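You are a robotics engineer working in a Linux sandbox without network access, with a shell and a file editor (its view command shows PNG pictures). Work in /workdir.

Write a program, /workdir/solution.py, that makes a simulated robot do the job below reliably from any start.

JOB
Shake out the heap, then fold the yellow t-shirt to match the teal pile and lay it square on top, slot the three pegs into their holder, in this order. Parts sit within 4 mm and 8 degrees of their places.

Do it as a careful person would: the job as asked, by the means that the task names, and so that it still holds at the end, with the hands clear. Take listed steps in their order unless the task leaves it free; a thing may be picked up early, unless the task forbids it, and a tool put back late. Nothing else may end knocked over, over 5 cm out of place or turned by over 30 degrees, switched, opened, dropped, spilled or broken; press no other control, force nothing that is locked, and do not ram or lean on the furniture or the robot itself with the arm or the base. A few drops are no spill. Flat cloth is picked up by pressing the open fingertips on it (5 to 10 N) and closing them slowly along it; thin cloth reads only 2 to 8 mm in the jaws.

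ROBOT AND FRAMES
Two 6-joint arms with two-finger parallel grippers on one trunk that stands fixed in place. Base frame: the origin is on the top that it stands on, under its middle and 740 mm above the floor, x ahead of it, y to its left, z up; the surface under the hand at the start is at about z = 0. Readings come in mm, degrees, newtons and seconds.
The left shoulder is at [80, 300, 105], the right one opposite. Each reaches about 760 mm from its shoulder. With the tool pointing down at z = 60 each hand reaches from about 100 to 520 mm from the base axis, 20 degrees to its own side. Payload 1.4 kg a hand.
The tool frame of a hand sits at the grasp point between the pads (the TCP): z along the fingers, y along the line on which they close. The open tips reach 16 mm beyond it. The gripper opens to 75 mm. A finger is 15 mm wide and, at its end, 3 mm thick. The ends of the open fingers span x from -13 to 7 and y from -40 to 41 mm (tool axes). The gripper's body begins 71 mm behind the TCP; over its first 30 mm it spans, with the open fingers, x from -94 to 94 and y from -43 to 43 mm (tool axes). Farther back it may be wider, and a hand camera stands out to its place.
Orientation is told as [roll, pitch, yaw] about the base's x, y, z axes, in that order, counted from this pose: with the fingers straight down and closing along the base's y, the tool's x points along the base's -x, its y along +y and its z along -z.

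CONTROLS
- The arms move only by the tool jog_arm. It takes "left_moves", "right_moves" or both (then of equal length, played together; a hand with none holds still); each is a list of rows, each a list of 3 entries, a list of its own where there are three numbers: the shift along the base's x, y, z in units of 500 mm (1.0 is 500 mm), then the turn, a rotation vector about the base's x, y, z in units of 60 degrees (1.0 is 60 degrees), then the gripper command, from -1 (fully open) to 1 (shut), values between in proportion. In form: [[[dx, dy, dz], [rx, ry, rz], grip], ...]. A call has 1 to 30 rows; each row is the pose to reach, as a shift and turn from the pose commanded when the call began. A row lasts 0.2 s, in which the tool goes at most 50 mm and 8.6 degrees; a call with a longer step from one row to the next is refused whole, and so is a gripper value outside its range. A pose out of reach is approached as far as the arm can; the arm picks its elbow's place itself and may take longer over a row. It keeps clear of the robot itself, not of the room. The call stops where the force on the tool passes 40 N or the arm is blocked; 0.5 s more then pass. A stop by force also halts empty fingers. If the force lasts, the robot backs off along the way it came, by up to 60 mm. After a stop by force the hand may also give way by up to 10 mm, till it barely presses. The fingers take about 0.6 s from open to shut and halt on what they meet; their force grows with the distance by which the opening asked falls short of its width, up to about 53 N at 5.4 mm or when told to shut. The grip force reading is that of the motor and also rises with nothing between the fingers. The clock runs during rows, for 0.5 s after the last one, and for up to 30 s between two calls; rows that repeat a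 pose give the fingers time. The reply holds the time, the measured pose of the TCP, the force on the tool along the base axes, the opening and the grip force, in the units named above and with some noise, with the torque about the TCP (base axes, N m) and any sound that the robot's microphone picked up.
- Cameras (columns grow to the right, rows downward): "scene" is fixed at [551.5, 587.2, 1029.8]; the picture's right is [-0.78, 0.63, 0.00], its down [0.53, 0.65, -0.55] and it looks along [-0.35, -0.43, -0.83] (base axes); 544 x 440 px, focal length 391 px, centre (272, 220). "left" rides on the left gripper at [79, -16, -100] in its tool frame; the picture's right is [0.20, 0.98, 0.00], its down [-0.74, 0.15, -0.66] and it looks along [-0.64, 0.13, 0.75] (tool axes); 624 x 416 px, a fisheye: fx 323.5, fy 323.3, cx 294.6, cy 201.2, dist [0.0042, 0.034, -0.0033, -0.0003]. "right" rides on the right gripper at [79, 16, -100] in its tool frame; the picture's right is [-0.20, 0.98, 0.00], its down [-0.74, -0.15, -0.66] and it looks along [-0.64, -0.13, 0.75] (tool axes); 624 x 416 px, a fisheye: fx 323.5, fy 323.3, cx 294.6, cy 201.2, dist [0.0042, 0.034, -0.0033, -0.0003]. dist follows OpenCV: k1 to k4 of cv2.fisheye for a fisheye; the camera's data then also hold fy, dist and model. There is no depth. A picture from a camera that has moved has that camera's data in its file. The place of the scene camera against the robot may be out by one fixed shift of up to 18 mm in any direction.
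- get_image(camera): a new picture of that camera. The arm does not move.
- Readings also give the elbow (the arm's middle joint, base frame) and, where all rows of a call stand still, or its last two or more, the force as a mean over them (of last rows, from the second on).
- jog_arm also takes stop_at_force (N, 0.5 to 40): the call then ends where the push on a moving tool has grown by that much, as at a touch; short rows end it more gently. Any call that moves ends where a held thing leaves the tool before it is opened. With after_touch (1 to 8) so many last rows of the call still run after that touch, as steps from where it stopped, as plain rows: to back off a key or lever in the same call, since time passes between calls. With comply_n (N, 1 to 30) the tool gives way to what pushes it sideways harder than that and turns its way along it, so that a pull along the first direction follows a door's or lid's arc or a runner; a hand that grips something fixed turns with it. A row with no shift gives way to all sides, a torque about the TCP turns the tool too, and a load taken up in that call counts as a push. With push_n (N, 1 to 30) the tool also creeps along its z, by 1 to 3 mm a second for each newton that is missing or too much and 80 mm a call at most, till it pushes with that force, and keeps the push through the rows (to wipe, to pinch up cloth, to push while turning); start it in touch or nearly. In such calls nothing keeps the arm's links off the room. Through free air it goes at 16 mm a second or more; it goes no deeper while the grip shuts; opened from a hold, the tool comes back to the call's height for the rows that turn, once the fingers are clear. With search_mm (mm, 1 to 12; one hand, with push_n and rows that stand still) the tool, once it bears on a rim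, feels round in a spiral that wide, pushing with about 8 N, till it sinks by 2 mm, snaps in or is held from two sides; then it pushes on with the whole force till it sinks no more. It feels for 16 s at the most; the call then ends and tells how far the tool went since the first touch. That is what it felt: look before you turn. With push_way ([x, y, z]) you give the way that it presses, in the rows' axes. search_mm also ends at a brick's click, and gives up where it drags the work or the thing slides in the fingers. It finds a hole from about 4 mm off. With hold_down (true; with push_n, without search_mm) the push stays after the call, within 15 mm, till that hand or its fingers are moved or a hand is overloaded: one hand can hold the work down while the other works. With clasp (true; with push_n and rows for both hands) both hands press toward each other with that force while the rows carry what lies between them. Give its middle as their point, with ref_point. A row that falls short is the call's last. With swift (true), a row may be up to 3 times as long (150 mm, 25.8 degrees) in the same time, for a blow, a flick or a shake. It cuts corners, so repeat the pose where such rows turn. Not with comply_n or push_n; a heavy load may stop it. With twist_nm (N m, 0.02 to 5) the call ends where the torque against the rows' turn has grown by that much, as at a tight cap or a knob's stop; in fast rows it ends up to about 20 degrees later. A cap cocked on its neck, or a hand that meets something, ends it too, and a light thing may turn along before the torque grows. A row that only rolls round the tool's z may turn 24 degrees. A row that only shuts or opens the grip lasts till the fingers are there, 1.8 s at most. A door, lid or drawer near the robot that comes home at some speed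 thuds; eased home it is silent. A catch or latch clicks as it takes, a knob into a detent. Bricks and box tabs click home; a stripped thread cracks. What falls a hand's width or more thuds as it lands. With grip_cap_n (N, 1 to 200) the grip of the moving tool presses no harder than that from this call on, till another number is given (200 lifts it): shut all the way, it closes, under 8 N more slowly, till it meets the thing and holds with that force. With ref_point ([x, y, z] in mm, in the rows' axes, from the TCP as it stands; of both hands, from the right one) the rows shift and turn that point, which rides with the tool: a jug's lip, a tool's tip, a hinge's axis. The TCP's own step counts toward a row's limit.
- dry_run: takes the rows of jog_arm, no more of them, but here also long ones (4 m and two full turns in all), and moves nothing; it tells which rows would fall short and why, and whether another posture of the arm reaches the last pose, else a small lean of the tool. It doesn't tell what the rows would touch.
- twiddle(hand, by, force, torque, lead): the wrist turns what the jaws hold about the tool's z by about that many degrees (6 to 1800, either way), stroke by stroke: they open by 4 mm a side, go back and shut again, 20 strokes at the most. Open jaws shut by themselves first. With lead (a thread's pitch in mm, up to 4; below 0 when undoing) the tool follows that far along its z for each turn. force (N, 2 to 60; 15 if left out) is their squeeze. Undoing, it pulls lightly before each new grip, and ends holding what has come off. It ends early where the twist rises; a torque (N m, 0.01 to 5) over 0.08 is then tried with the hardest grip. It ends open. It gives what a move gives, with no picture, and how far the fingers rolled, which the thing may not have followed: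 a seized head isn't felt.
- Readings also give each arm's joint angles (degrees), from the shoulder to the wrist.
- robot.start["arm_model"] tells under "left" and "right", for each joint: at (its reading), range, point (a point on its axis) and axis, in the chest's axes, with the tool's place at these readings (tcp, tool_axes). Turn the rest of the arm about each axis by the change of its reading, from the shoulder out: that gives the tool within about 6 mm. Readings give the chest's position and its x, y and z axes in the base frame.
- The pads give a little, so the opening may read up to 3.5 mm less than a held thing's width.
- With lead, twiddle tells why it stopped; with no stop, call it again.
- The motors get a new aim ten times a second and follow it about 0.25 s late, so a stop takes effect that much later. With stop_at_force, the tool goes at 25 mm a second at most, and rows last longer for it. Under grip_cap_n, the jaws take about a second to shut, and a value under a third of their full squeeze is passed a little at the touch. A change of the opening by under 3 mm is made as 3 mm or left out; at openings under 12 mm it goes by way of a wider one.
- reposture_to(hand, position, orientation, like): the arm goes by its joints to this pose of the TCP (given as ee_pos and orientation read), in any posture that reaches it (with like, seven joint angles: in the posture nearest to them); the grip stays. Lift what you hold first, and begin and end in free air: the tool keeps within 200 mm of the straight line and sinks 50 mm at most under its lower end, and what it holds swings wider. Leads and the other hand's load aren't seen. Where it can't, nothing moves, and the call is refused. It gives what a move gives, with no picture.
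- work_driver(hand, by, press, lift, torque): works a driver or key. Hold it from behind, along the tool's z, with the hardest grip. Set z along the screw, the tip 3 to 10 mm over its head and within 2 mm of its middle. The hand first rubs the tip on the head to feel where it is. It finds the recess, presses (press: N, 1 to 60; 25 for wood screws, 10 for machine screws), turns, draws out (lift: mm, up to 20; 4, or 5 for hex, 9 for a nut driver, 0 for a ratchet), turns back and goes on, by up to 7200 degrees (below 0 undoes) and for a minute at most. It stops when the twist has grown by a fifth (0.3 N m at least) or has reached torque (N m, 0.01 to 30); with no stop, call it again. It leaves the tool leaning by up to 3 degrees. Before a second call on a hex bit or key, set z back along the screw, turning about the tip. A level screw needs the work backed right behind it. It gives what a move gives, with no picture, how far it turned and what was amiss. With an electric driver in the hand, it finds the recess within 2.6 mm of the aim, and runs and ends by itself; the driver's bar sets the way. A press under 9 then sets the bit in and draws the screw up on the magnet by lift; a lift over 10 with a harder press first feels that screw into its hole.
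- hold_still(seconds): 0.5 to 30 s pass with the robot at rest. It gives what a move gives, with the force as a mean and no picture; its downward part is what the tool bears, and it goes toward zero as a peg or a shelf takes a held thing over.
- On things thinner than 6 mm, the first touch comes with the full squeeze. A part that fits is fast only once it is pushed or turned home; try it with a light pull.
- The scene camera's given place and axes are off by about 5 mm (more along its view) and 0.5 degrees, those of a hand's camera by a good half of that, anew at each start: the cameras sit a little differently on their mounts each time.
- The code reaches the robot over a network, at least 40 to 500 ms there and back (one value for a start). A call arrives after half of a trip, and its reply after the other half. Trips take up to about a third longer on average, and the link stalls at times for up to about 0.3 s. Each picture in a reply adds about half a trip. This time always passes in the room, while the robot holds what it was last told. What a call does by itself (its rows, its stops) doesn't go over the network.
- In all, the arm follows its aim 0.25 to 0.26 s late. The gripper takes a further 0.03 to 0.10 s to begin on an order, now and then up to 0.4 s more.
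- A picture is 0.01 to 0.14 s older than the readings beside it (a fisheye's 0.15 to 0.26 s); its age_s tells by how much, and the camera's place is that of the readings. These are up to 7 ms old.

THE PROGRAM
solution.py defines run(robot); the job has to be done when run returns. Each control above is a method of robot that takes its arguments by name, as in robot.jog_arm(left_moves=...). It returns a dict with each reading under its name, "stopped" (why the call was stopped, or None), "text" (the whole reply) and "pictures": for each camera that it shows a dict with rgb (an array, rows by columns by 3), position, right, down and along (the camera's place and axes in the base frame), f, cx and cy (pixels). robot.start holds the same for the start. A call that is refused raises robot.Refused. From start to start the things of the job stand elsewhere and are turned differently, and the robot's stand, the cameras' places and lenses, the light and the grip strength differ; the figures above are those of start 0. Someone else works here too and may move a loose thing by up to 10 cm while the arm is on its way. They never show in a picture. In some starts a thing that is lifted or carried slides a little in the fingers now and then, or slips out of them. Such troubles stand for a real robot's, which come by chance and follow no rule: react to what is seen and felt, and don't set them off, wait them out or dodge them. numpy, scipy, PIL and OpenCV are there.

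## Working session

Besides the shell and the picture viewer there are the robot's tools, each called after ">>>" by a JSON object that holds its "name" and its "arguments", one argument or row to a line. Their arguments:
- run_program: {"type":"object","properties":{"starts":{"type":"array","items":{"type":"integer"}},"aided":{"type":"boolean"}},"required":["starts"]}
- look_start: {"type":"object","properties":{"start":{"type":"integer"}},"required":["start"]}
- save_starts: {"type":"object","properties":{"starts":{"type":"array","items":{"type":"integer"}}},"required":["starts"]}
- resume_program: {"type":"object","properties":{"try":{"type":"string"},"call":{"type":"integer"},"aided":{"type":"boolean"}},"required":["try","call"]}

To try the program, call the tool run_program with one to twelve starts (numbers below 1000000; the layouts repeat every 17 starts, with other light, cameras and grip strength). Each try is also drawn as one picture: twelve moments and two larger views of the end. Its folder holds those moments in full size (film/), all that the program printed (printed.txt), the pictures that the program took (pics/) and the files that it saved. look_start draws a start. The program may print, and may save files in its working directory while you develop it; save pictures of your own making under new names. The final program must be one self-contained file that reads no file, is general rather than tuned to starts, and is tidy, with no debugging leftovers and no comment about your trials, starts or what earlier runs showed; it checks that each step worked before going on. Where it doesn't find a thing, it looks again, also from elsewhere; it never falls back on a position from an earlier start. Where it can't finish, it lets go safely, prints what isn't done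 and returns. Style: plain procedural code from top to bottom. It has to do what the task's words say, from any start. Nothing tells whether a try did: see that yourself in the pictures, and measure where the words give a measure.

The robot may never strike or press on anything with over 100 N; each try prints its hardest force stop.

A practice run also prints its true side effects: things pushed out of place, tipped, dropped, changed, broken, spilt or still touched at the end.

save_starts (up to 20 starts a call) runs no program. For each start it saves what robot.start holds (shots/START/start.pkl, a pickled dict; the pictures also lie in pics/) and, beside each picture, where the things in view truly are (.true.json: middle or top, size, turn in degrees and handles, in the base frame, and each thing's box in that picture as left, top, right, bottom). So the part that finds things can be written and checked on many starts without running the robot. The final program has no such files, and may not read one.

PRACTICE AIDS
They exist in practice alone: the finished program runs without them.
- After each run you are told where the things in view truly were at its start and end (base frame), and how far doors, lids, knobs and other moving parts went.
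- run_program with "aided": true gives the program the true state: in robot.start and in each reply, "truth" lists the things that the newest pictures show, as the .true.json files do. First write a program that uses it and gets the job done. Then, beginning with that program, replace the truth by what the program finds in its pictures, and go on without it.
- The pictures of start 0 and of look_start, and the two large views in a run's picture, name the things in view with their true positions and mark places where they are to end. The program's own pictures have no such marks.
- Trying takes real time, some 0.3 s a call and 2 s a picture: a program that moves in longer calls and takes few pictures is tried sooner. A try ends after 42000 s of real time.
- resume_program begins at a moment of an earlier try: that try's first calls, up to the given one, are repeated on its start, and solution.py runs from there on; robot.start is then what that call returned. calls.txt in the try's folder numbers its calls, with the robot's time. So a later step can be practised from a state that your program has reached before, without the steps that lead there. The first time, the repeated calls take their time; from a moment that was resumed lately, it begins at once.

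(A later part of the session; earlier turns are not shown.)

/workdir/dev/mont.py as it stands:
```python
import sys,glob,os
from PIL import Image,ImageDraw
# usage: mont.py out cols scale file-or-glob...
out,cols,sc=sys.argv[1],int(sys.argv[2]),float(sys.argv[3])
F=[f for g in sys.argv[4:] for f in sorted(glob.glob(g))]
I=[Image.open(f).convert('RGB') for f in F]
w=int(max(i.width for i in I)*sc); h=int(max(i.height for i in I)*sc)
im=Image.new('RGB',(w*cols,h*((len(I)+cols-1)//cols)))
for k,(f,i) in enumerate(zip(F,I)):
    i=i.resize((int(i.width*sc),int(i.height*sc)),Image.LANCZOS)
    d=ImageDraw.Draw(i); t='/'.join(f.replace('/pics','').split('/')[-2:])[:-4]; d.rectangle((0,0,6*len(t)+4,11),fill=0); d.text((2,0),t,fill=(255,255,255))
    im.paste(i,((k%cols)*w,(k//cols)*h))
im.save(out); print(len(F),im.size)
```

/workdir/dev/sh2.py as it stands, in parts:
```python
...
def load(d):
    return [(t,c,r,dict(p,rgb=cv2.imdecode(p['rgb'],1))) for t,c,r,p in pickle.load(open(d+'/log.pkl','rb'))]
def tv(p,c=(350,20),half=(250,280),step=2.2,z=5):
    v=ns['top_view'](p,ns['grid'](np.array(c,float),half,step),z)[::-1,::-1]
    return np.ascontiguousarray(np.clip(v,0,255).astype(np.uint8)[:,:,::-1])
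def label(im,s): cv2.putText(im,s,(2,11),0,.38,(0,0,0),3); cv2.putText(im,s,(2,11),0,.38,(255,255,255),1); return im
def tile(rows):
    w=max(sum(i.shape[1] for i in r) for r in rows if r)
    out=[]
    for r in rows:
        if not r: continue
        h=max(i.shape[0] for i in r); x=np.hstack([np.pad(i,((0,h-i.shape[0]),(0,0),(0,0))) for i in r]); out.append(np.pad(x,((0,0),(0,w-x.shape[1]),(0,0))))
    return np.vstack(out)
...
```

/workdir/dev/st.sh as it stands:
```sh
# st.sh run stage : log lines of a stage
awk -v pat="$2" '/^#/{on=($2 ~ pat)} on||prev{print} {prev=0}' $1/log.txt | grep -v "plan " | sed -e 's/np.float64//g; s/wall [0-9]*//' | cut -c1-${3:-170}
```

View /tmp/a.jpg

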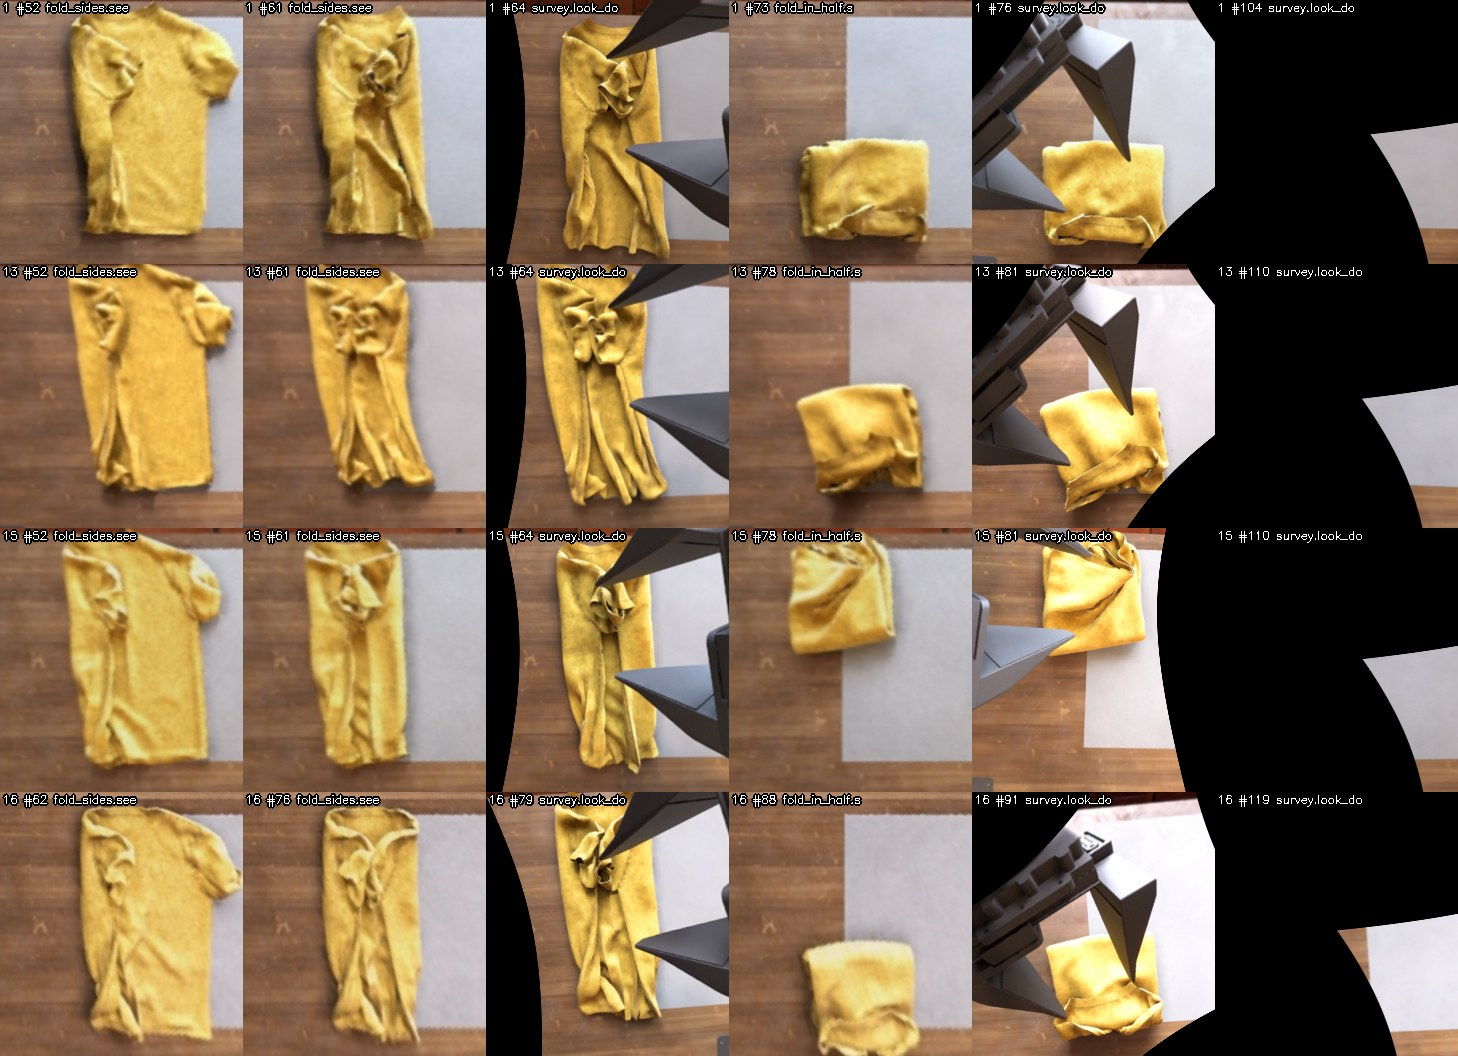

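View /tmp/b.jpg

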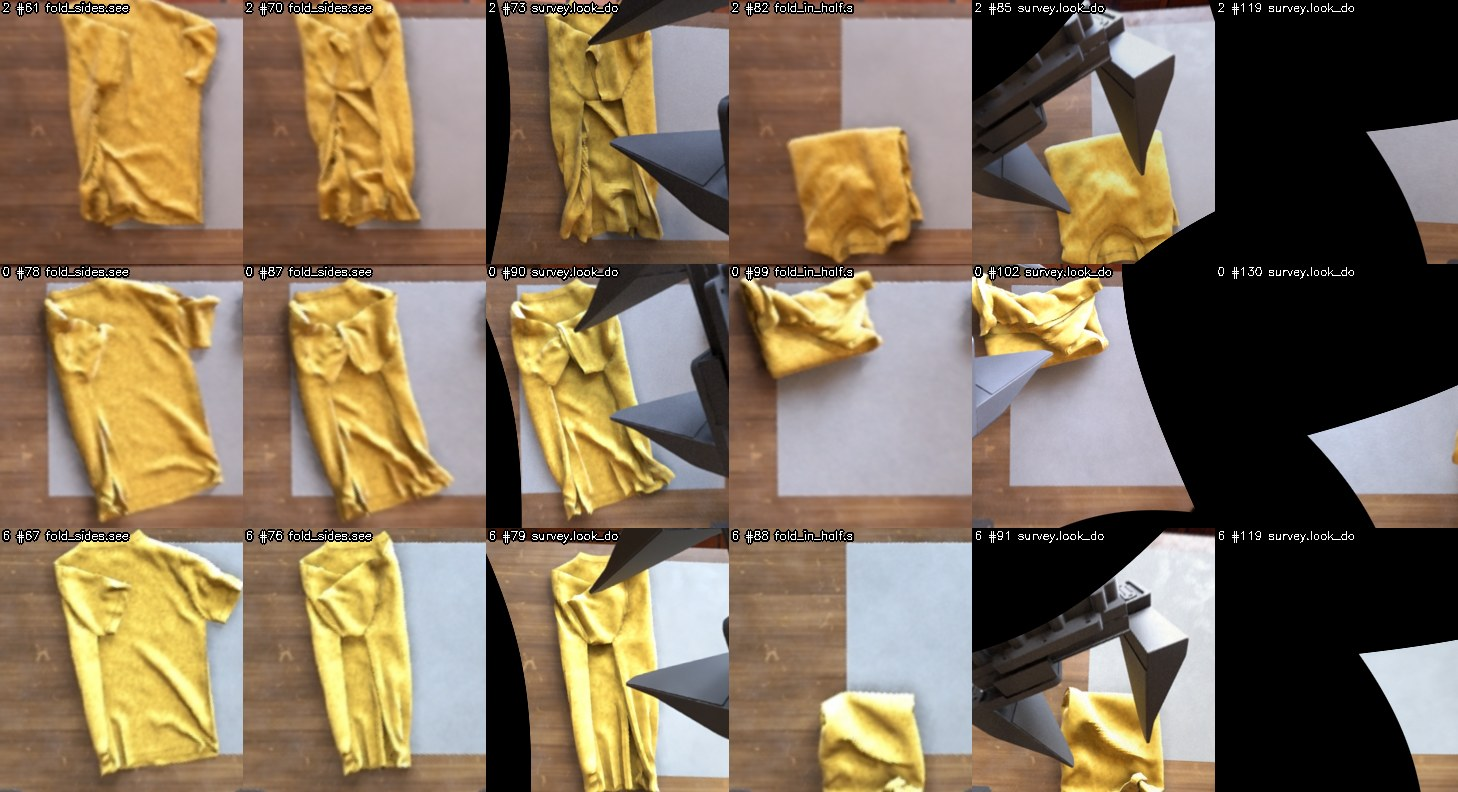

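View /tmp/c.jpg

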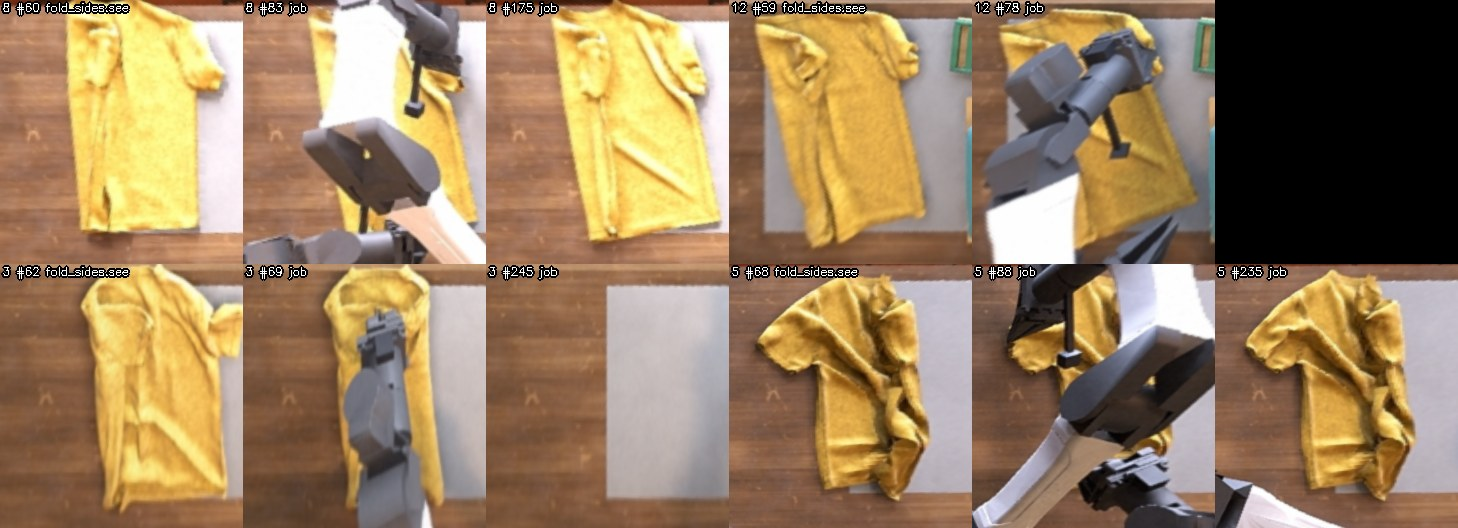

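```bash
cd /workdir && python - <<'E'
import sys; sys.path.insert(0,'dev')
from sh2 import *
rows=[]
for s in (1,13,15,16,2,0,6):
    L=load('runs/021_start%d'%s)
    pile=[t for e in L if e[2].get('truth') for t in e[2]['truth'] if 'teal' in t['name']][0]['centre']
    r=[]
    e=[e for e in L if e[0].startswith('survey.look_down') and e[1]=='right'][-1]
    r.append(label(tv(e[3],pile[:2],(190,190),1.2,60),'%d'%s))
    rows+=r
cv2.imwrite('/tmp/d.jpg',tile([rows[:4],rows[4:]]),[1,88])
E
```

```text
(no output)
```

View /tmp/d.jpg

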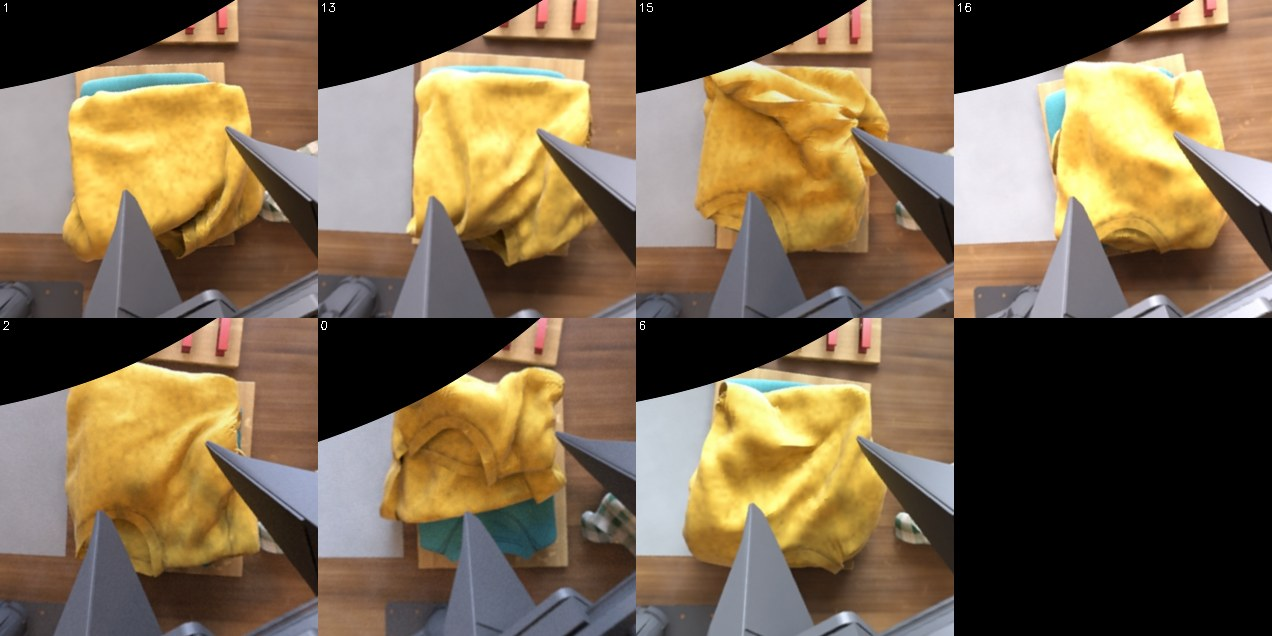

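```bash
cd /workdir && for s in 1 6 2; do echo "== $s"; awk '/^#/{split($2,a,"."); st=a[1]"."a[2]; if(st!=prev){printf "%s %s t=%s w=%s | ", $1, st, $4, $6; prev=st}}' runs/021_start$s/log.txt | sed 's/slot_pegs.*slot_pegs/.../' ; echo; done; echo; sh dev/st.sh runs/021_start8 fold_sides 150 | grep -v "fly \[" | sed 's/fold_sides.fold_side.//; s/  */ /g' | head -120
```

```text
== 1
#1 see_pile.park t=2.1 w=7 | #3 choose_lane.look_down t=4.6 w=18 | #6 shake_out.see_shirt t=8.5 w=35 | #8 shake_out.take_heap t=12.4 w=55 | #16 shake_out.shake_and_lay t=26.9 w=693 | #26 shake_out.see_shirt t=45.9 w=1687 | #28 shake_out.front_is_up t=50.5 w=1711 | #31 shake_out.lay_in_lane t=56.1 w=1738 | #39 shake_out.see_shirt t=76.3 w=2771 | #41 shake_out.front_is_up t=81.3 w=2794 | #44 fold_sides.fold_side t=86.5 w=2823 | #51 fold_sides.see_shirt t=102.6 w=3419 | #53 fold_sides.fold_side t=107.9 w=3447 | #60 fold_sides.see_shirt t=124.6 w=4039 | #62 survey.look_down t=128.0 w=4055 | #65 fold_in_half.take t=133.6 w=4079 | #70 fold_in_half.fold t=143.3 w=4397 | #72 fold_in_half.see_shirt t=149.1 w=4609 | #74 survey.look_down t=153.4 w=4625 | #77 stack.see_pile t=157.8 w=4640 | #79 stack.shifts_at_pile t=162.3 w=4658 | #85 stack.take t=172.8 w=4701 | #90 stack.carry t=185.7 w=5193 | #99 stack.let_go t=196.3 w=5783 | #101 stack.out_of_the_way t=201.5 w=5889 | #102 survey.look_down t=204.7 w=5900 | #105 park.fly t=208.6 w=5919 | #107 ....survey_pegs t=302.2 w=6386 | 
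== 6
#1 see_pile.park t=2.0 w=8 | #3 choose_lane.look_down t=4.3 w=19 | #6 shake_out.see_shirt t=7.7 w=34 | #8 shake_out.take_heap t=10.3 w=46 | #21 shake_out.shake_and_lay t=31.8 w=1402 | #31 shake_out.see_shirt t=49.4 w=2320 | #33 shake_out.front_is_up t=52.9 w=2340 | #36 shake_out.lay_crosswise t=57.7 w=2369 | #44 shake_out.see_shirt t=76.7 w=3188 | #46 shake_out.lay_in_lane t=80.2 w=3205 | #54 shake_out.see_shirt t=102.0 w=4066 | #56 shake_out.front_is_up t=105.3 w=4080 | #59 fold_sides.fold_side t=110.2 w=4100 | #66 fold_sides.see_shirt t=123.9 w=4540 | #68 fold_sides.fold_side t=128.0 w=4555 | #75 fold_sides.see_shirt t=143.4 w=5003 | #77 survey.look_down t=146.6 w=5014 | #80 fold_in_half.take t=151.0 w=5028 | #85 fold_in_half.fold t=160.6 w=5407 | #87 fold_in_half.see_shirt t=165.4 w=5628 | #89 survey.look_down t=168.7 w=5744 | #92 stack.see_pile t=172.9 w=5872 | #94 stack.shifts_at_pile t=177.2 w=6030 | #100 stack.take t=186.3 w=6255 | #105 stack.carry t=198.8 w=6625 | #114 stack.let_go t=208.2 w=6942 | #116 stack.out_of_the_way t=213.2 w=7102 | #117 survey.look_down t=216.2 w=7111 | #120 park.fly t=219.8 w=7126 | #122 ....survey_pegs t=335.9 w=7808 | 
== 2
#1 see_pile.park t=2.5 w=10 | #3 choose_lane.look_down t=5.5 w=24 | #6 shake_out.see_shirt t=9.9 w=42 | #8 shake_out.take_heap t=12.6 w=56 | #16 shake_out.shake_and_lay t=27.3 w=813 | #24 shake_out.see_shirt t=44.5 w=1870 | #26 shake_out.front_is_up t=47.9 w=1888 | #29 shake_out.lay_crosswise t=53.1 w=1911 | #37 shake_out.see_shirt t=73.1 w=2857 | #39 shake_out.lay_in_lane t=78.0 w=2876 | #48 shake_out.see_shirt t=101.9 w=3766 | #50 shake_out.front_is_up t=105.4 w=3780 | #53 fold_sides.fold_side t=111.8 w=3805 | #60 fold_sides.see_shirt t=127.6 w=4311 | #62 fold_sides.fold_side t=132.2 w=4331 | #69 fold_sides.see_shirt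 t=148.2 w=4793 | #71 survey.look_down t=152.4 w=4810 | #74 fold_in_half.take t=157.2 w=4829 | #79 fold_in_half.fold t=166.7 w=5135 | #81 fold_in_half.see_shirt t=172.4 w=5267 | #83 survey.look_down t=175.7 w=5279 | #86 stack.see_pile t=179.9 w=5297 | #88 stack.shifts_at_pile t=184.3 w=5314 | #94 stack.take t=195.0 w=5355 | #104 stack.carry t=216.5 w=6308 | #113 stack.let_go t=226.8 w=6724 | #114 stack.carry t=228.4 w=6783 | #115 stack.let_go t=231.0 w=6857 | #116 stack.out_of_the_way t=233.3 w=6863 | #117 survey.look_down t=236.2 w=6871 | #120 park.fly t=240.1 w=6885 | #122 ....survey_pegs t=352.8 w=7432 | 

#47 take t 72.2 
 left [522.5 201.5 58.7] err [-2. -4. -1.] [-6.1, -10.4, 2.1] F [-6.1, 0.9, -1.9] w 35.6
 right [162.4 145.5 70.7] err [-2. -6. 0.] [-15.0, -49.6, 75.7] F [-0.7, 1.9, 1.7] w 37.4
 TRUTH #48 ('peg h', [497.0, -396.0, 8.0], 86.0, 0) ('red p', [497.0, -587.0, 17.0], 90.0, 0) ('red p', [497.0, -540.0, 17.0], 90.0, 0) ('red p', [49
 refine left [524. 249.] guess [ 5. -42.] shift [ 30. -42.] agreed 0.98
 snap -4
 TRUTH #49 ('peg h', [497.0, -396.0, 8.0], 86.0, 0) ('red p', [497.0, -587.0, 17.0], 90.0, 0) ('red p', [497.0, -540.0, 17.0], 90.0, 0) ('red p', [49
 refine right [182. 200.] guess [ 5. -16.] shift [ 10. -32.] agreed 0.97
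 snap -12
#50 take t 73.7 
 left [551.9 208.3 10. ] err [-3. 1. 1.] [-6.3, -14.6, 1.4] F [6.1, -1.9, 6.4] w 35.6
 right [179.4 169.7 19.8] err [1. 3. 2.] [-15.0, -49.5, 73.1] F [-0.8, -1.1, 1.7] w 37.4
#51 take t 76.2 
 left [553.1 194.1 9. ] err [1. 4. 1.] [-5.6, -15.1, 1.0] F [-5.8, 2.3, 4.4] w 0.0
 right [195.8 167.5 10.6] err [ 0. 7. -6.] [-14.7, -51.4, 72.5] F [-2.8, -0.9, 11.0] w 2.2
MISS ['left']
#52 take t 78.3 
 left [554.7 216.7 66.4] err [ 2. -3. -3.] [-6.1, -17.0, 1.6] F [-7.2, 0.8, -2.5] w 15.8
#53 take t 79.4 
 left [546.4 205.7 60.9] err [-0. -0. -1.] [-6.2, -15.3, 1.8] F [-3.1, 2.0, -0.6] w 42.8
 TRUTH #54 ('peg h', [497.0, -396.0, 8.0], 86.0, 0) ('red p', [497.0, -587.0, 17.0], 90.0, 0) ('red p', [497.0, -540.0, 17.0], 90.0, 0) ('red p', [49
 refine left [524. 253.] guess [ 30. -42.] shift [ 10. -47.] agreed 0.85
 snap 0
#55 take t 80.8 
 left [531.8 200.3 8.8] err [-3. 2. 0.] [-6.0, -11.2, 1.8] F [5.1, -0.5, 4.9] w 42.8
#56 take t 83.3 
 left [531.8 181.2 7. ] err [-0. 2. 1.] [-6.3, -11.5, 1.7] F [-3.6, 3.2, 9.0] w 3.2
 fold left radius 85 start [532. 181. 7.] goal [539. 7. 12.]
 fold right radius 51 start [196. 167. 11.] goal [193. 56. 12.]
#57 fold t 87.5 
 left [535.4 1. 14.9] err [-4. -6. 3.] [-22.2, -13.2, 6.5] F [-7.0, 5.4, 10.0] w 3.2
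 right [195.5 59.7 10.1] err [ 2. 4. -2.] [24.2, 1.8, -12.6] F [0.9, 0.0, 7.8] w 2.2
#58 fold t 89.3 
 left [540.2 -26.4 68.4] err [ 5. 1. -9.] [-27.0, -18.4, 9.4] F [1.1, 0.5, -2.3] w 19.1
 right [183.8 21.7 65.1] err [ -5. -10. -8.] [22.6, 1.7, -13.4] F [-0.3, 0.7, -2.9] w 18.0
#59 fold_sides.see_shirt.park t 92.7 
 left [144.5 536.1 150.3] err [-1. 1. 0.] [0.1, -12.4, 70.2] F [-0.6, 2.4, 1.0] w 19.1
 right [ 2.000e-01 -6.702e+02 1.516e+02] err [6. 4. 2.] [-0.1, -12.6, -100.1] F [0.3, 1.1, -0.4] w 18.0
 TRUTH #60 ('peg h', [497.0, -396.0, 8.0], 86.0, 0) ('red p', [497.0, -587.0, 17.0], 90.0, 0) ('red p', [497.0, -540.0, 17.0], 90.0, 0) ('red p', [49
 TRUTH #60 {'centre': [399.0, -24.0, 6.0], 'corners': [[591.0, 87.0, 12.0], [163.0, 60.0, 10.0], [176.0, -149.0, 4.0], [553.0, -156.0, 5.0]], 'top_z'
 TRUTH pile [284.0, -476.0, 39.0] 95.0
 edges left [76. 56.]
#61 take t 96.2 
 right [ 464.5 -214.5 60.3] err [-5. -7. 3.] [5.8, 0.3, 1.1] F [-5.3, -1.0, -2.2] w 36.0
 left [ 180.1 -147.3 75.2] err [ 1. -0. 5.] [14.4, -49.4, -82.2] F [-0.3, 0.3, 1.3] w 37.1
 TRUTH #62 ('peg h', [497.0, -396.0, 8.0], 86.0, 0) ('red p', [497.0, -587.0, 17.0], 90.0, 0) ('red p', [497.0, -540.0, 17.0], 90.0, 0) ('red p', [49
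 refine right [ 461. -183.] guess [ 8. -26.] shift [ 3. -18.] agreed 0.98
 snap -3
 TRUTH #63 ('peg h', [497.0, -396.0, 8.0], 86.0, 0) ('red p', [497.0, -587.0, 17.0], 90.0, 0) ('red p', [497.0, -540.0, 17.0], 90.0, 0) ('red p', [49
 refine left [ 186. -138.] guess [ 14. -45.] shift [ -3. -90.] agreed 0.82
 snap -12
#64 take t 98.6 
 right [ 463.1 -201.6 54.8] err [-2. 1. -2.] [6.0, -0.1, 0.3] F [-1.3, -0.9, 1.7] w 36.0
 left [ 198.6 -204.1 79.9] err [ 1. -0. -3.] [56.1, -25.6, -154.8] F [-0.5, -0.1, 1.8] w 55.1
 TRUTH #65 ('peg h', [497.0, -396.0, 8.0], 86.0, 0) ('red p', [497.0, -587.0, 17.0], 90.0, 0) ('red p', [497.0, -540.0, 17.0], 90.0, 0) ('red p', [49
 refine right [ 461. -186.] guess [ 3. -18.] shift [ 3. -16.] agreed 0.98
 snap 0
 TRUTH #66 ('peg h', [497.0, -396.0, 8.0], 86.0, 0) ('red p', [497.0, -587.0, 17.0], 90.0, 0) ('red p', [497.0, -540.0, 17.0], 90.0, 0) ('red p', [49
 refine left [ 183. -150.] guess [ -3. -90.] shift [-33. -62.] agreed 0.95
 snap 8
#67 take t 100.5 
 right [ 465.2 -198.2 58.2] err [0. 2. 1.] [6.3, -0.1, 0.4] F [-0.2, -0.4, 1.5] w 36.0
 left [ 179.9 -175.2 74.7] err [ 0. -1. 0.] [35.7, -42.4, -159.0] F [-0.2, 1.0, 1.5] w 41.0
 TRUTH #68 ('peg h', [497.0, -396.0, 8.0], 86.0, 0) ('red p', [497.0, -587.0, 17.0], 90.0, 0) ('red p', [497.0, -540.0, 17.0], 90.0, 0) ('red p', [49
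 refine right [ 461. -186.] guess [ 3. -16.] shift [ 3. -18.] agreed 0.97
 snap 1
 TRUTH #69 ('peg h', [497.0, -396.0, 8.0], 86.0, 0) ('red p', [497.0, -587.0, 17.0], 90.0, 0) ('red p', [497.0, -540.0, 17.0], 90.0, 0) ('red p', [49
 refine left [ 185. -142.] guess [-33. -62.] shift [-31. -60.] agreed 0.92
 snap -1
#70 take t 102.0 
 right [ 467.2 -198.7 3.4] err [ 2. 0. -2.] [6.0, 0.0, 0.5] F [0.7, -0.3, 1.7] w 36.0
 left [ 171.8 -202.2 34.7] err [-2. -9. 12.] [38.8, -43.7, -163.0] F [-0.2, 2.2, 9.4] w 41.0
#71 take t 104.5 
 right [ 464.5 -183.5 1.7] err [-2. -3. 0.] [5.7, 0.5, 0.8] F [-2.9, -3.4, 8.3] w 2.2
 left [ 163.7 -195.2 28.2] err [ 5. -6. 2.] [41.6, -42.8, -164.6] F [1.6, -1.3, 6.0] w 0.0
MISS ['left']
#72 take t 106.3 
 left [ 152.9 -204.4 71.6] err [ -4. 16. -20.] [39.5, -41.8, -163.0] F [0.2, -0.6, -2.5] w 15.8
#73 take t 108.2 
 left [ 154.6 -182.1 72.5] err [ 1. -1. 3.] [27.4, 10.6, 170.9] F [-0.3, -0.6, 1.8] w 49.0
 TRUTH #74 ('peg h', [497.0, -396.0, 8.0], 86.0, 0) ('red p', [497.0, -587.0, 17.0], 90.0, 0) ('red p', [497.0, -540.0, 17.0], 90.0, 0) ('red p', [49
 refine left [ 185. -143.] guess [-31. -60.] shift [-18. -67.] agreed 0.97
 snap 5
#75 take t 109.5 
 left [ 174. -206.7 33.5] err [ 5. -10. 15.] [30.2, 18.4, 171.6] F [-1.3, 2.3, 11.7] w 49.0
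#76 take t 112.1 
 left [ 178. -194.5 25. ] err [-3. -9. 2.] [32.6, 18.8, 171.5] F [-0.5, -2.8, 8.3] w 0.0
MISS ['left']
#77 take t 113.9 
 left [ 170.3 -201.7 68.8] err [ -1. 18. -20.] [34.2, 17.4, 171.4] F [0.1, 1.2, -1.0] w 15.8
#78 take t 115.1 
 left [ 163.1 -180. 71. ] err [-2. 0. -1.] [27.7, 15.4, 170.7] F [1.0, 1.6, -2.0] w 56.5
 TRUTH #79 ('peg h', [497.0, -396.0, 8.0], 86.0, 0) ('red p', [497.0, -587.0, 17.0], 90.0, 0) ('red p', [497.0, -540.0, 17.0], 90.0, 0) ('red p', [49
 refine left [ 186. -138.] guess [-18. -67.] shift [-16. -92.] agreed 0.96
 snap -3
#80 take t 116.4 
 left [ 174.4 -230. 45.1] err [ 4. -9. 18.] [43.1, 15.4, 172.3] F [-0.5, 1.4, 8.0] w 56.2
#81 take t 119.0 
 left [ 180.4 -213.9 28.6] err [-3. -8. 4.] [45.5, 15.7, 171.8] F [-1.3, -1.7, 5.7] w 0.0
MISS ['left']
#82 take t 120.8 
 left [ 173.7 -220.9 70.1] err [ -0. 18. -24.] [48.9, 15.5, 173.5] F [1.6, -5.1, -0.6] w 15.8
STOPPED the fingers do not get hold of the cloth
 TRUTH #83 ('peg h', [497.0, -396.0, 8.0], 86.0, 0) ('red p', [497.0, -587.0, 17.0], 90.0, 0) ('red p', [497.0, -540.0, 17.0], 90.0, 0) ('red p', [49
 TRUTH #83 {'centre': [389.0, -47.0, 6.0], 'corners': [[566.0, 88.0, 13.0], [144.0, 17.0, 10.0], [187.0, -218.0, 2.0], [549.0, -160.0, 7.0]], 'top_z'
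 TRUTH pile [284.0, -476.0, 39.0] 95.0
```

```bash
cd /workdir && for s in 1 4 8 13 15 16 12 2 3 5 0 6; do echo -n "$s: "; grep -o "t [0-9.]* wall [0-9]*" runs/021_start$s/log.txt | tail -1; done; ls -l --time-style=full-iso runs/021_start*/film.png | awk '{print $7,$9}'; python dev/mont.py /tmp/a.jpg 3 0.8 'runs/021_start8/v04[89]*' 'runs/021_start8/v063*' 'runs/021_start8/v066*' 'runs/021_start8/v069*' 'runs/021_start8/v074*' 'runs/021_start8/v079*' 'runs/021_start8/v060*' 'runs/021_start8/v083*'
```

```text
1: t 317.6 wall 6434
4: t 301.2 wall 7048
8: t 228.1 wall 5056
13: t 309.6 wall 6555
15: t 358.8 wall 6833
16: t 348.9 wall 7051
12: t 289.7 wall 5921
2: t 357.8 wall 7451
3: t 358.7 wall 10128
5: t 352.3 wall 6079
0: t 390.7 wall 7211
6: t 340.6 wall 7824
00:00:00.000000000 runs/021_start0/film.png
00:00:00.000000000 runs/021_start1/film.png
00:00:00.000000000 runs/021_start12/film.png
00:00:00.000000000 runs/021_start13/film.png
00:00:00.000000000 runs/021_start15/film.png
00:00:00.000000000 runs/021_start16/film.png
00:00:00.000000000 runs/021_start2/film.png
00:00:00.000000000 runs/021_start3/film.png
00:00:00.000000000 runs/021_start4/film.png
00:00:00.000000000 runs/021_start5/film.png
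00:00:00.000000000 runs/021_start6/film.png
00:00:00.000000000 runs/021_start8/film.png
9 (1497, 1056)
```

View /tmp/a.jpg

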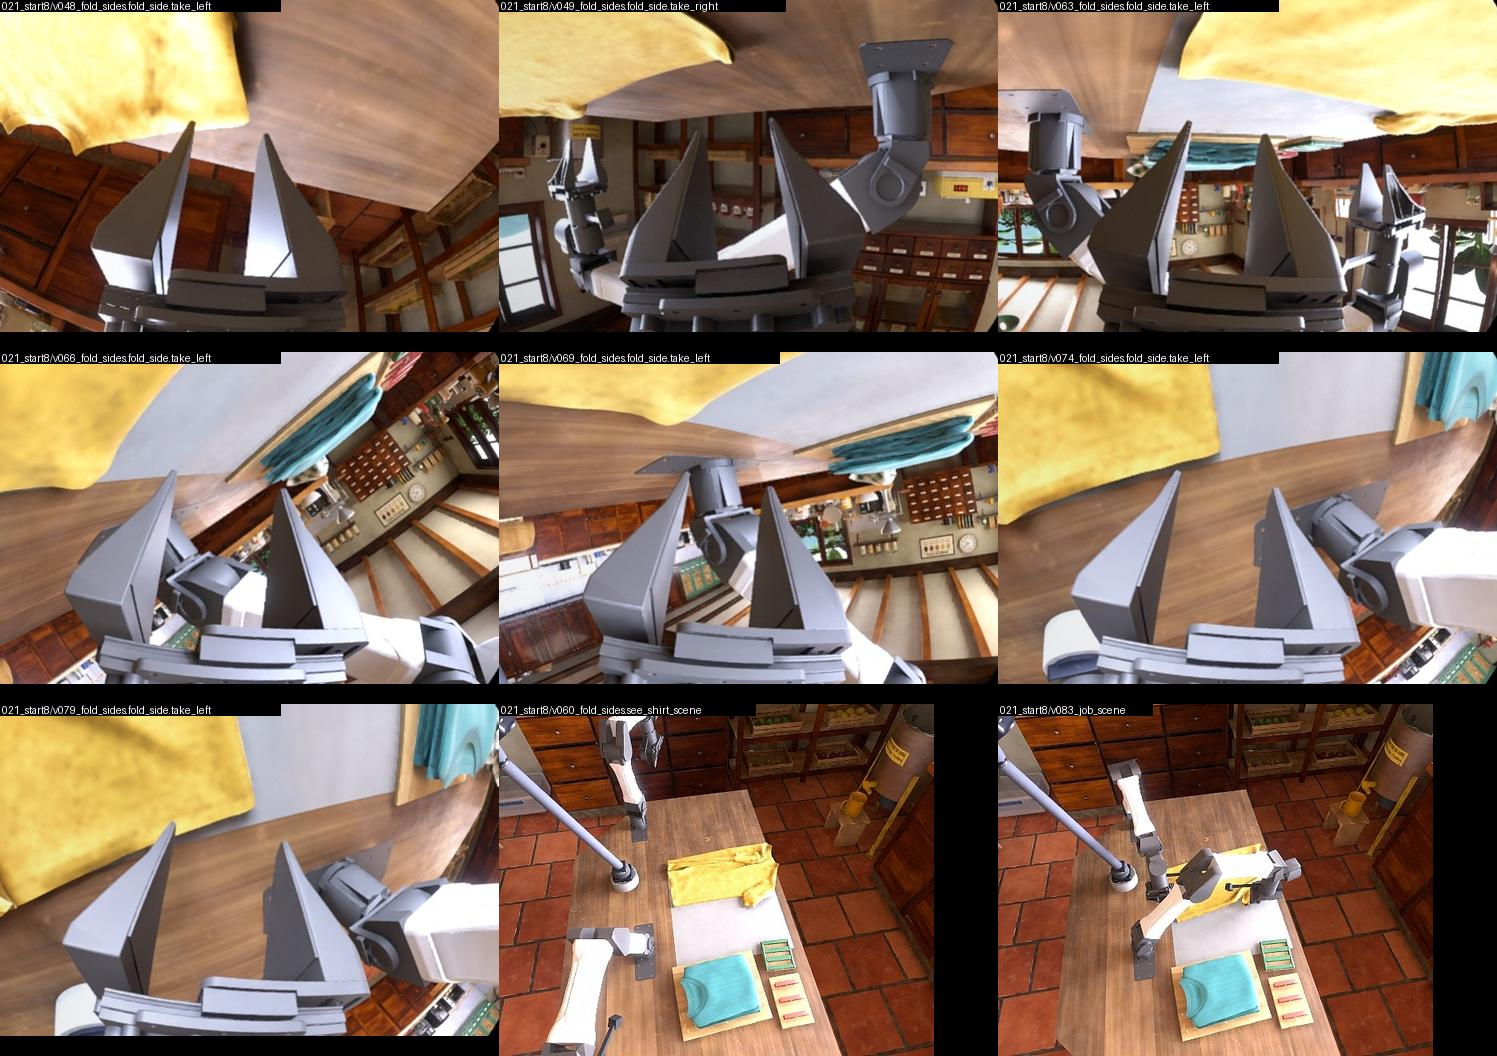

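```bash
cd /workdir && which gcc cc g++ clang tcc rustc go; python -c "import numba" ; pip list 2>/dev/null | head -30; cat > dev/tr.py <<'E'
import sys; sys.path.insert(0,'/workdir/dev')
from sh2 import *
for d in sys.argv[1:]:
    print('==',d)
    seen=None
    for t,c,r,p in load(d):
        if c=='scene' and r.get('truth') and not t.startswith(('slot','see_pile','shake')) and t not in('stack','stack.see_pile'):
            y=[k for k in r['truth'] if 'yellow' in k['name']]
            if not y or y[0]['corners']==seen: continue
            y=y[0]; seen=y['corners']; C=np.array(y['corners'])[:,:2]
            print(' #%d %s'%(r['n'],t[:14]),'c',np.round(y['centre']).astype(int),'corners',C.astype(int).tolist(),'sides',np.linalg.norm(C-np.roll(C,1,0),axis=1).round().astype(int),'top',y['top_z'],'neck',np.round(y['neck']).astype(int), {k:v for k,v in y.items() if k not in('name','box','centre','corners','top_z','neck','own_corners','lies_open')})
E
python dev/tr.py runs/021_start{1,13,16,2,6,15}; python - <<'E'
import json,glob
f=glob.glob('/workdir/shots/1/pics/*scene*.true.json')+glob.glob('/workdir/shots/1/*scene*.true.json')
for t in json.load(open(f[0])) if isinstance(json.load(open(f[0])),list) else [json.load(open(f[0]))]: print(str(t)[:400])
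E
```

```text
== runs/021_start1
 #52 fold_sides.see c [374 -12   7] corners [[542, 113], [157, 87], [155, -130], [518, -166]] sides [280 386 217 365] top 38.0 neck [568  17   2] {}
 #61 fold_sides.see c [367   8   9] corners [[543, 106], [156, 88], [142, -101], [564, -62]] sides [169 387 190 424] top 36.0 neck [564   9   2] {}
 #73 fold_in_half.s c [226  -5  15] corners [[311, 101], [147, 103], [141, -126], [322, -106]] sides [207 164 229 182] top 63.0 neck [191 -19  28] {}
 #106 job c [ 262 -519   60] corners [[338, -405], [165, -410], [196, -640], [368, -602]] sides [199 173 232 176] top 105.0 neck [ 189 -487   53] {}
== runs/021_start13
 #52 fold_sides.see c [393 -19   7] corners [[573, 111], [174, 49], [179, -158], [507, -196]] sides [314 404 207 330] top 31.0 neck [584  33   2] {}
 #61 fold_sides.see c [388  13   9] corners [[572, 120], [176, 50], [177, -119], [560, -60]] sides [180 402 169 388] top 33.0 neck [579  41   2] {}
 #78 fold_in_half.s c [259 -13  16] corners [[322, 104], [150, 55], [169, -120], [357, -95]] sides [202 179 176 190] top 60.0 neck [227  -4  38] {}
 #112 job c [ 274 -504   67] corners [[190, -397], [171, -596], [359, -594], [369, -419]] sides [180 200 188 175] top 105.0 neck [ 186 -470   51] {}
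== runs/021_start16
 #62 fold_sides.see c [385 -29   8] corners [[574, 79], [173, 68], [160, -152], [527, -166]] sides [249 401 220 367] top 35.0 neck [577   4   2] {}
 #76 fold_sides.see c [384   0  10] corners [[573, 79], [173, 68], [163, -83], [561, -82]] sides [161 400 151 398] top 46.0 neck [575   4   2] {}
 #88 fold_in_half.s c [230  -6  17] corners [[315, 95], [145, 73], [170, -102], [329, -94]] sides [190 171 177 159] top 47.0 neck [219   5  38] {}
 #121 job c [ 281 -483   60] corners [[184, -365], [182, -586], [374, -554], [395, -398]] sides [214 221 195 157] top 90.0 neck [ 166 -449   52] {}
== runs/021_start2
 #61 fold_sides.see c [400 -22   7] corners [[571, 103], [176, 61], [171, -153], [552, -168]] sides [272 397 214 381] top 37.0 neck [598  13   0] {}
 #70 fold_sides.see c [393   6   9] corners [[560, 115], [176, 73], [180, -107], [587, -50]] sides [167 386 180 411] top 39.0 neck [586  25   2] {}
 #82 fold_in_half.s c [240 -14  14] corners [[319, 102], [123, 75], [138, -112], [345, -103]] sides [207 198 188 207] top 37.0 neck [117 -22   6] {}
 #121 job c [ 307 -498   61] corners [[181, -412], [219, -615], [391, -589], [410, -398]] sides [229 207 174 192] top 91.0 neck [ 175 -466   51] {}
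== runs/021_start6
 #67 fold_sides.see c [372 -18   6] corners [[531, 132], [133, 41], [164, -170], [492, -213]] sides [347 408 213 331] top 33.0 neck [568  31   2] {}
 #76 fold_sides.see c [367  17   9] corners [[532, 129], [134, 41], [147, -77], [584, -27]] sides [164 408 119 440] top 36.0 neck [567  26   2] {}
 #88 fold_in_half.s c [177 -30  15] corners [[266, 59], [66, 57], [98, -122], [278, -108]] sides [167 200 182 181] top 59.0 neck [ 89 -37  43] {}
 #121 job c [ 275 -494   62] corners [[373, -412], [172, -386], [200, -601], [384, -569]] sides [157 203 217 187] top 98.0 neck [ 156 -501   10] {}
== runs/021_start15
 #52 fold_sides.see c [384 -21   7] corners [[564, 102], [164, 55], [169, -162], [542, -144]] sides [247 403 217 373] top 36.0 neck [578  28   2] {}
 #61 fold_sides.see c [379   7  10] corners [[562, 102], [163, 59], [176, -82], [562, -61]] sides [163 401 142 387] top 52.0 neck [572  27   2] {}
 #78 fold_in_half.s c [467  10  15] corners [[561, 103], [361, 88], [397, -84], [580, -41]] sides [145 201 176 188] top 59.0 neck [572  28   2] {}
 #112 job c [ 315 -490   63] corners [[226, -372], [187, -560], [379, -584], [406, -396]] sides [182 192 193 190] top 108.0 neck [ 200 -433   51] {}
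 #254 job c [ 315 -490   63] corners [[227, -372], [187, -560], [379, -585], [406, -396]] sides [181 192 194 191] top 108.0 neck [ 200 -433   51] {}
{'time_s': 0.0, 'things': [{'name': 'yellow t-shirt', 'centre': [347.0, 174.0, 33.0], 'corners': [[319.0, 286.0, 6.0], [253.0, 192.0, 18.0], [421.0, 75.0, 5.0], [447.0, 125.0, 1.0]], 'top_z': 115.0, 'own_corners': [[412.0, 177.0, 2.0], [357.0, 179.0, 1.0], [319.0, 272.0, 1.0], [404.0, 96.0, 6.0]], 'lies_open': 0.2, 'neck': [265.0, 180.0, 2.0], 'box': [166, 256, 244, 341]}, {'name': 'peg holder', 'which: no gcc in (/usr/local/sbin:/usr/local/bin:/usr/sbin:/usr/bin:/sbin:/bin)
which: no cc in (/usr/local/sbin:/usr/local/bin:/usr/sbin:/usr/bin:/sbin:/bin)
which: no g++ in (/usr/local/sbin:/usr/local/bin:/usr/sbin:/usr/bin:/sbin:/bin)
which: no clang in (/usr/local/sbin:/usr/local/bin:/usr/sbin:/usr/bin:/sbin:/bin)
which: no tcc in (/usr/local/sbin:/usr/local/bin:/usr/sbin:/usr/bin:/sbin:/bin)
which: no rustc in (/usr/local/sbin:/usr/local/bin:/usr/sbin:/usr/bin:/sbin:/bin)
which: no go in (/usr/local/sbin:/usr/local/bin:/usr/sbin:/usr/bin:/sbin:/bin)
Traceback (most recent call last):
  File "<string>", line 1, in <module>
    import numba
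ModuleNotFoundError: No module named 'numba'
```

```bash
cd /workdir && ls runs/021_start2/film; python dev/mont.py /tmp/a.jpg 3 0.8 'runs/021_start2/v10[5-9]*' 'runs/021_start2/v11[0-2]*' 'runs/021_start2/v119*' 'runs/021_start2/v121*' 'runs/021_start2/v085*'
```

```text
00_0s.png
01_19s.png
02_41s.png
03_73s.png
04_102s.png
05_128s.png
06_157s.png
07_190s.png
08_224s.png
09_277s.png
10_342s.png
11_359s.png
9 (1497, 1056)
```

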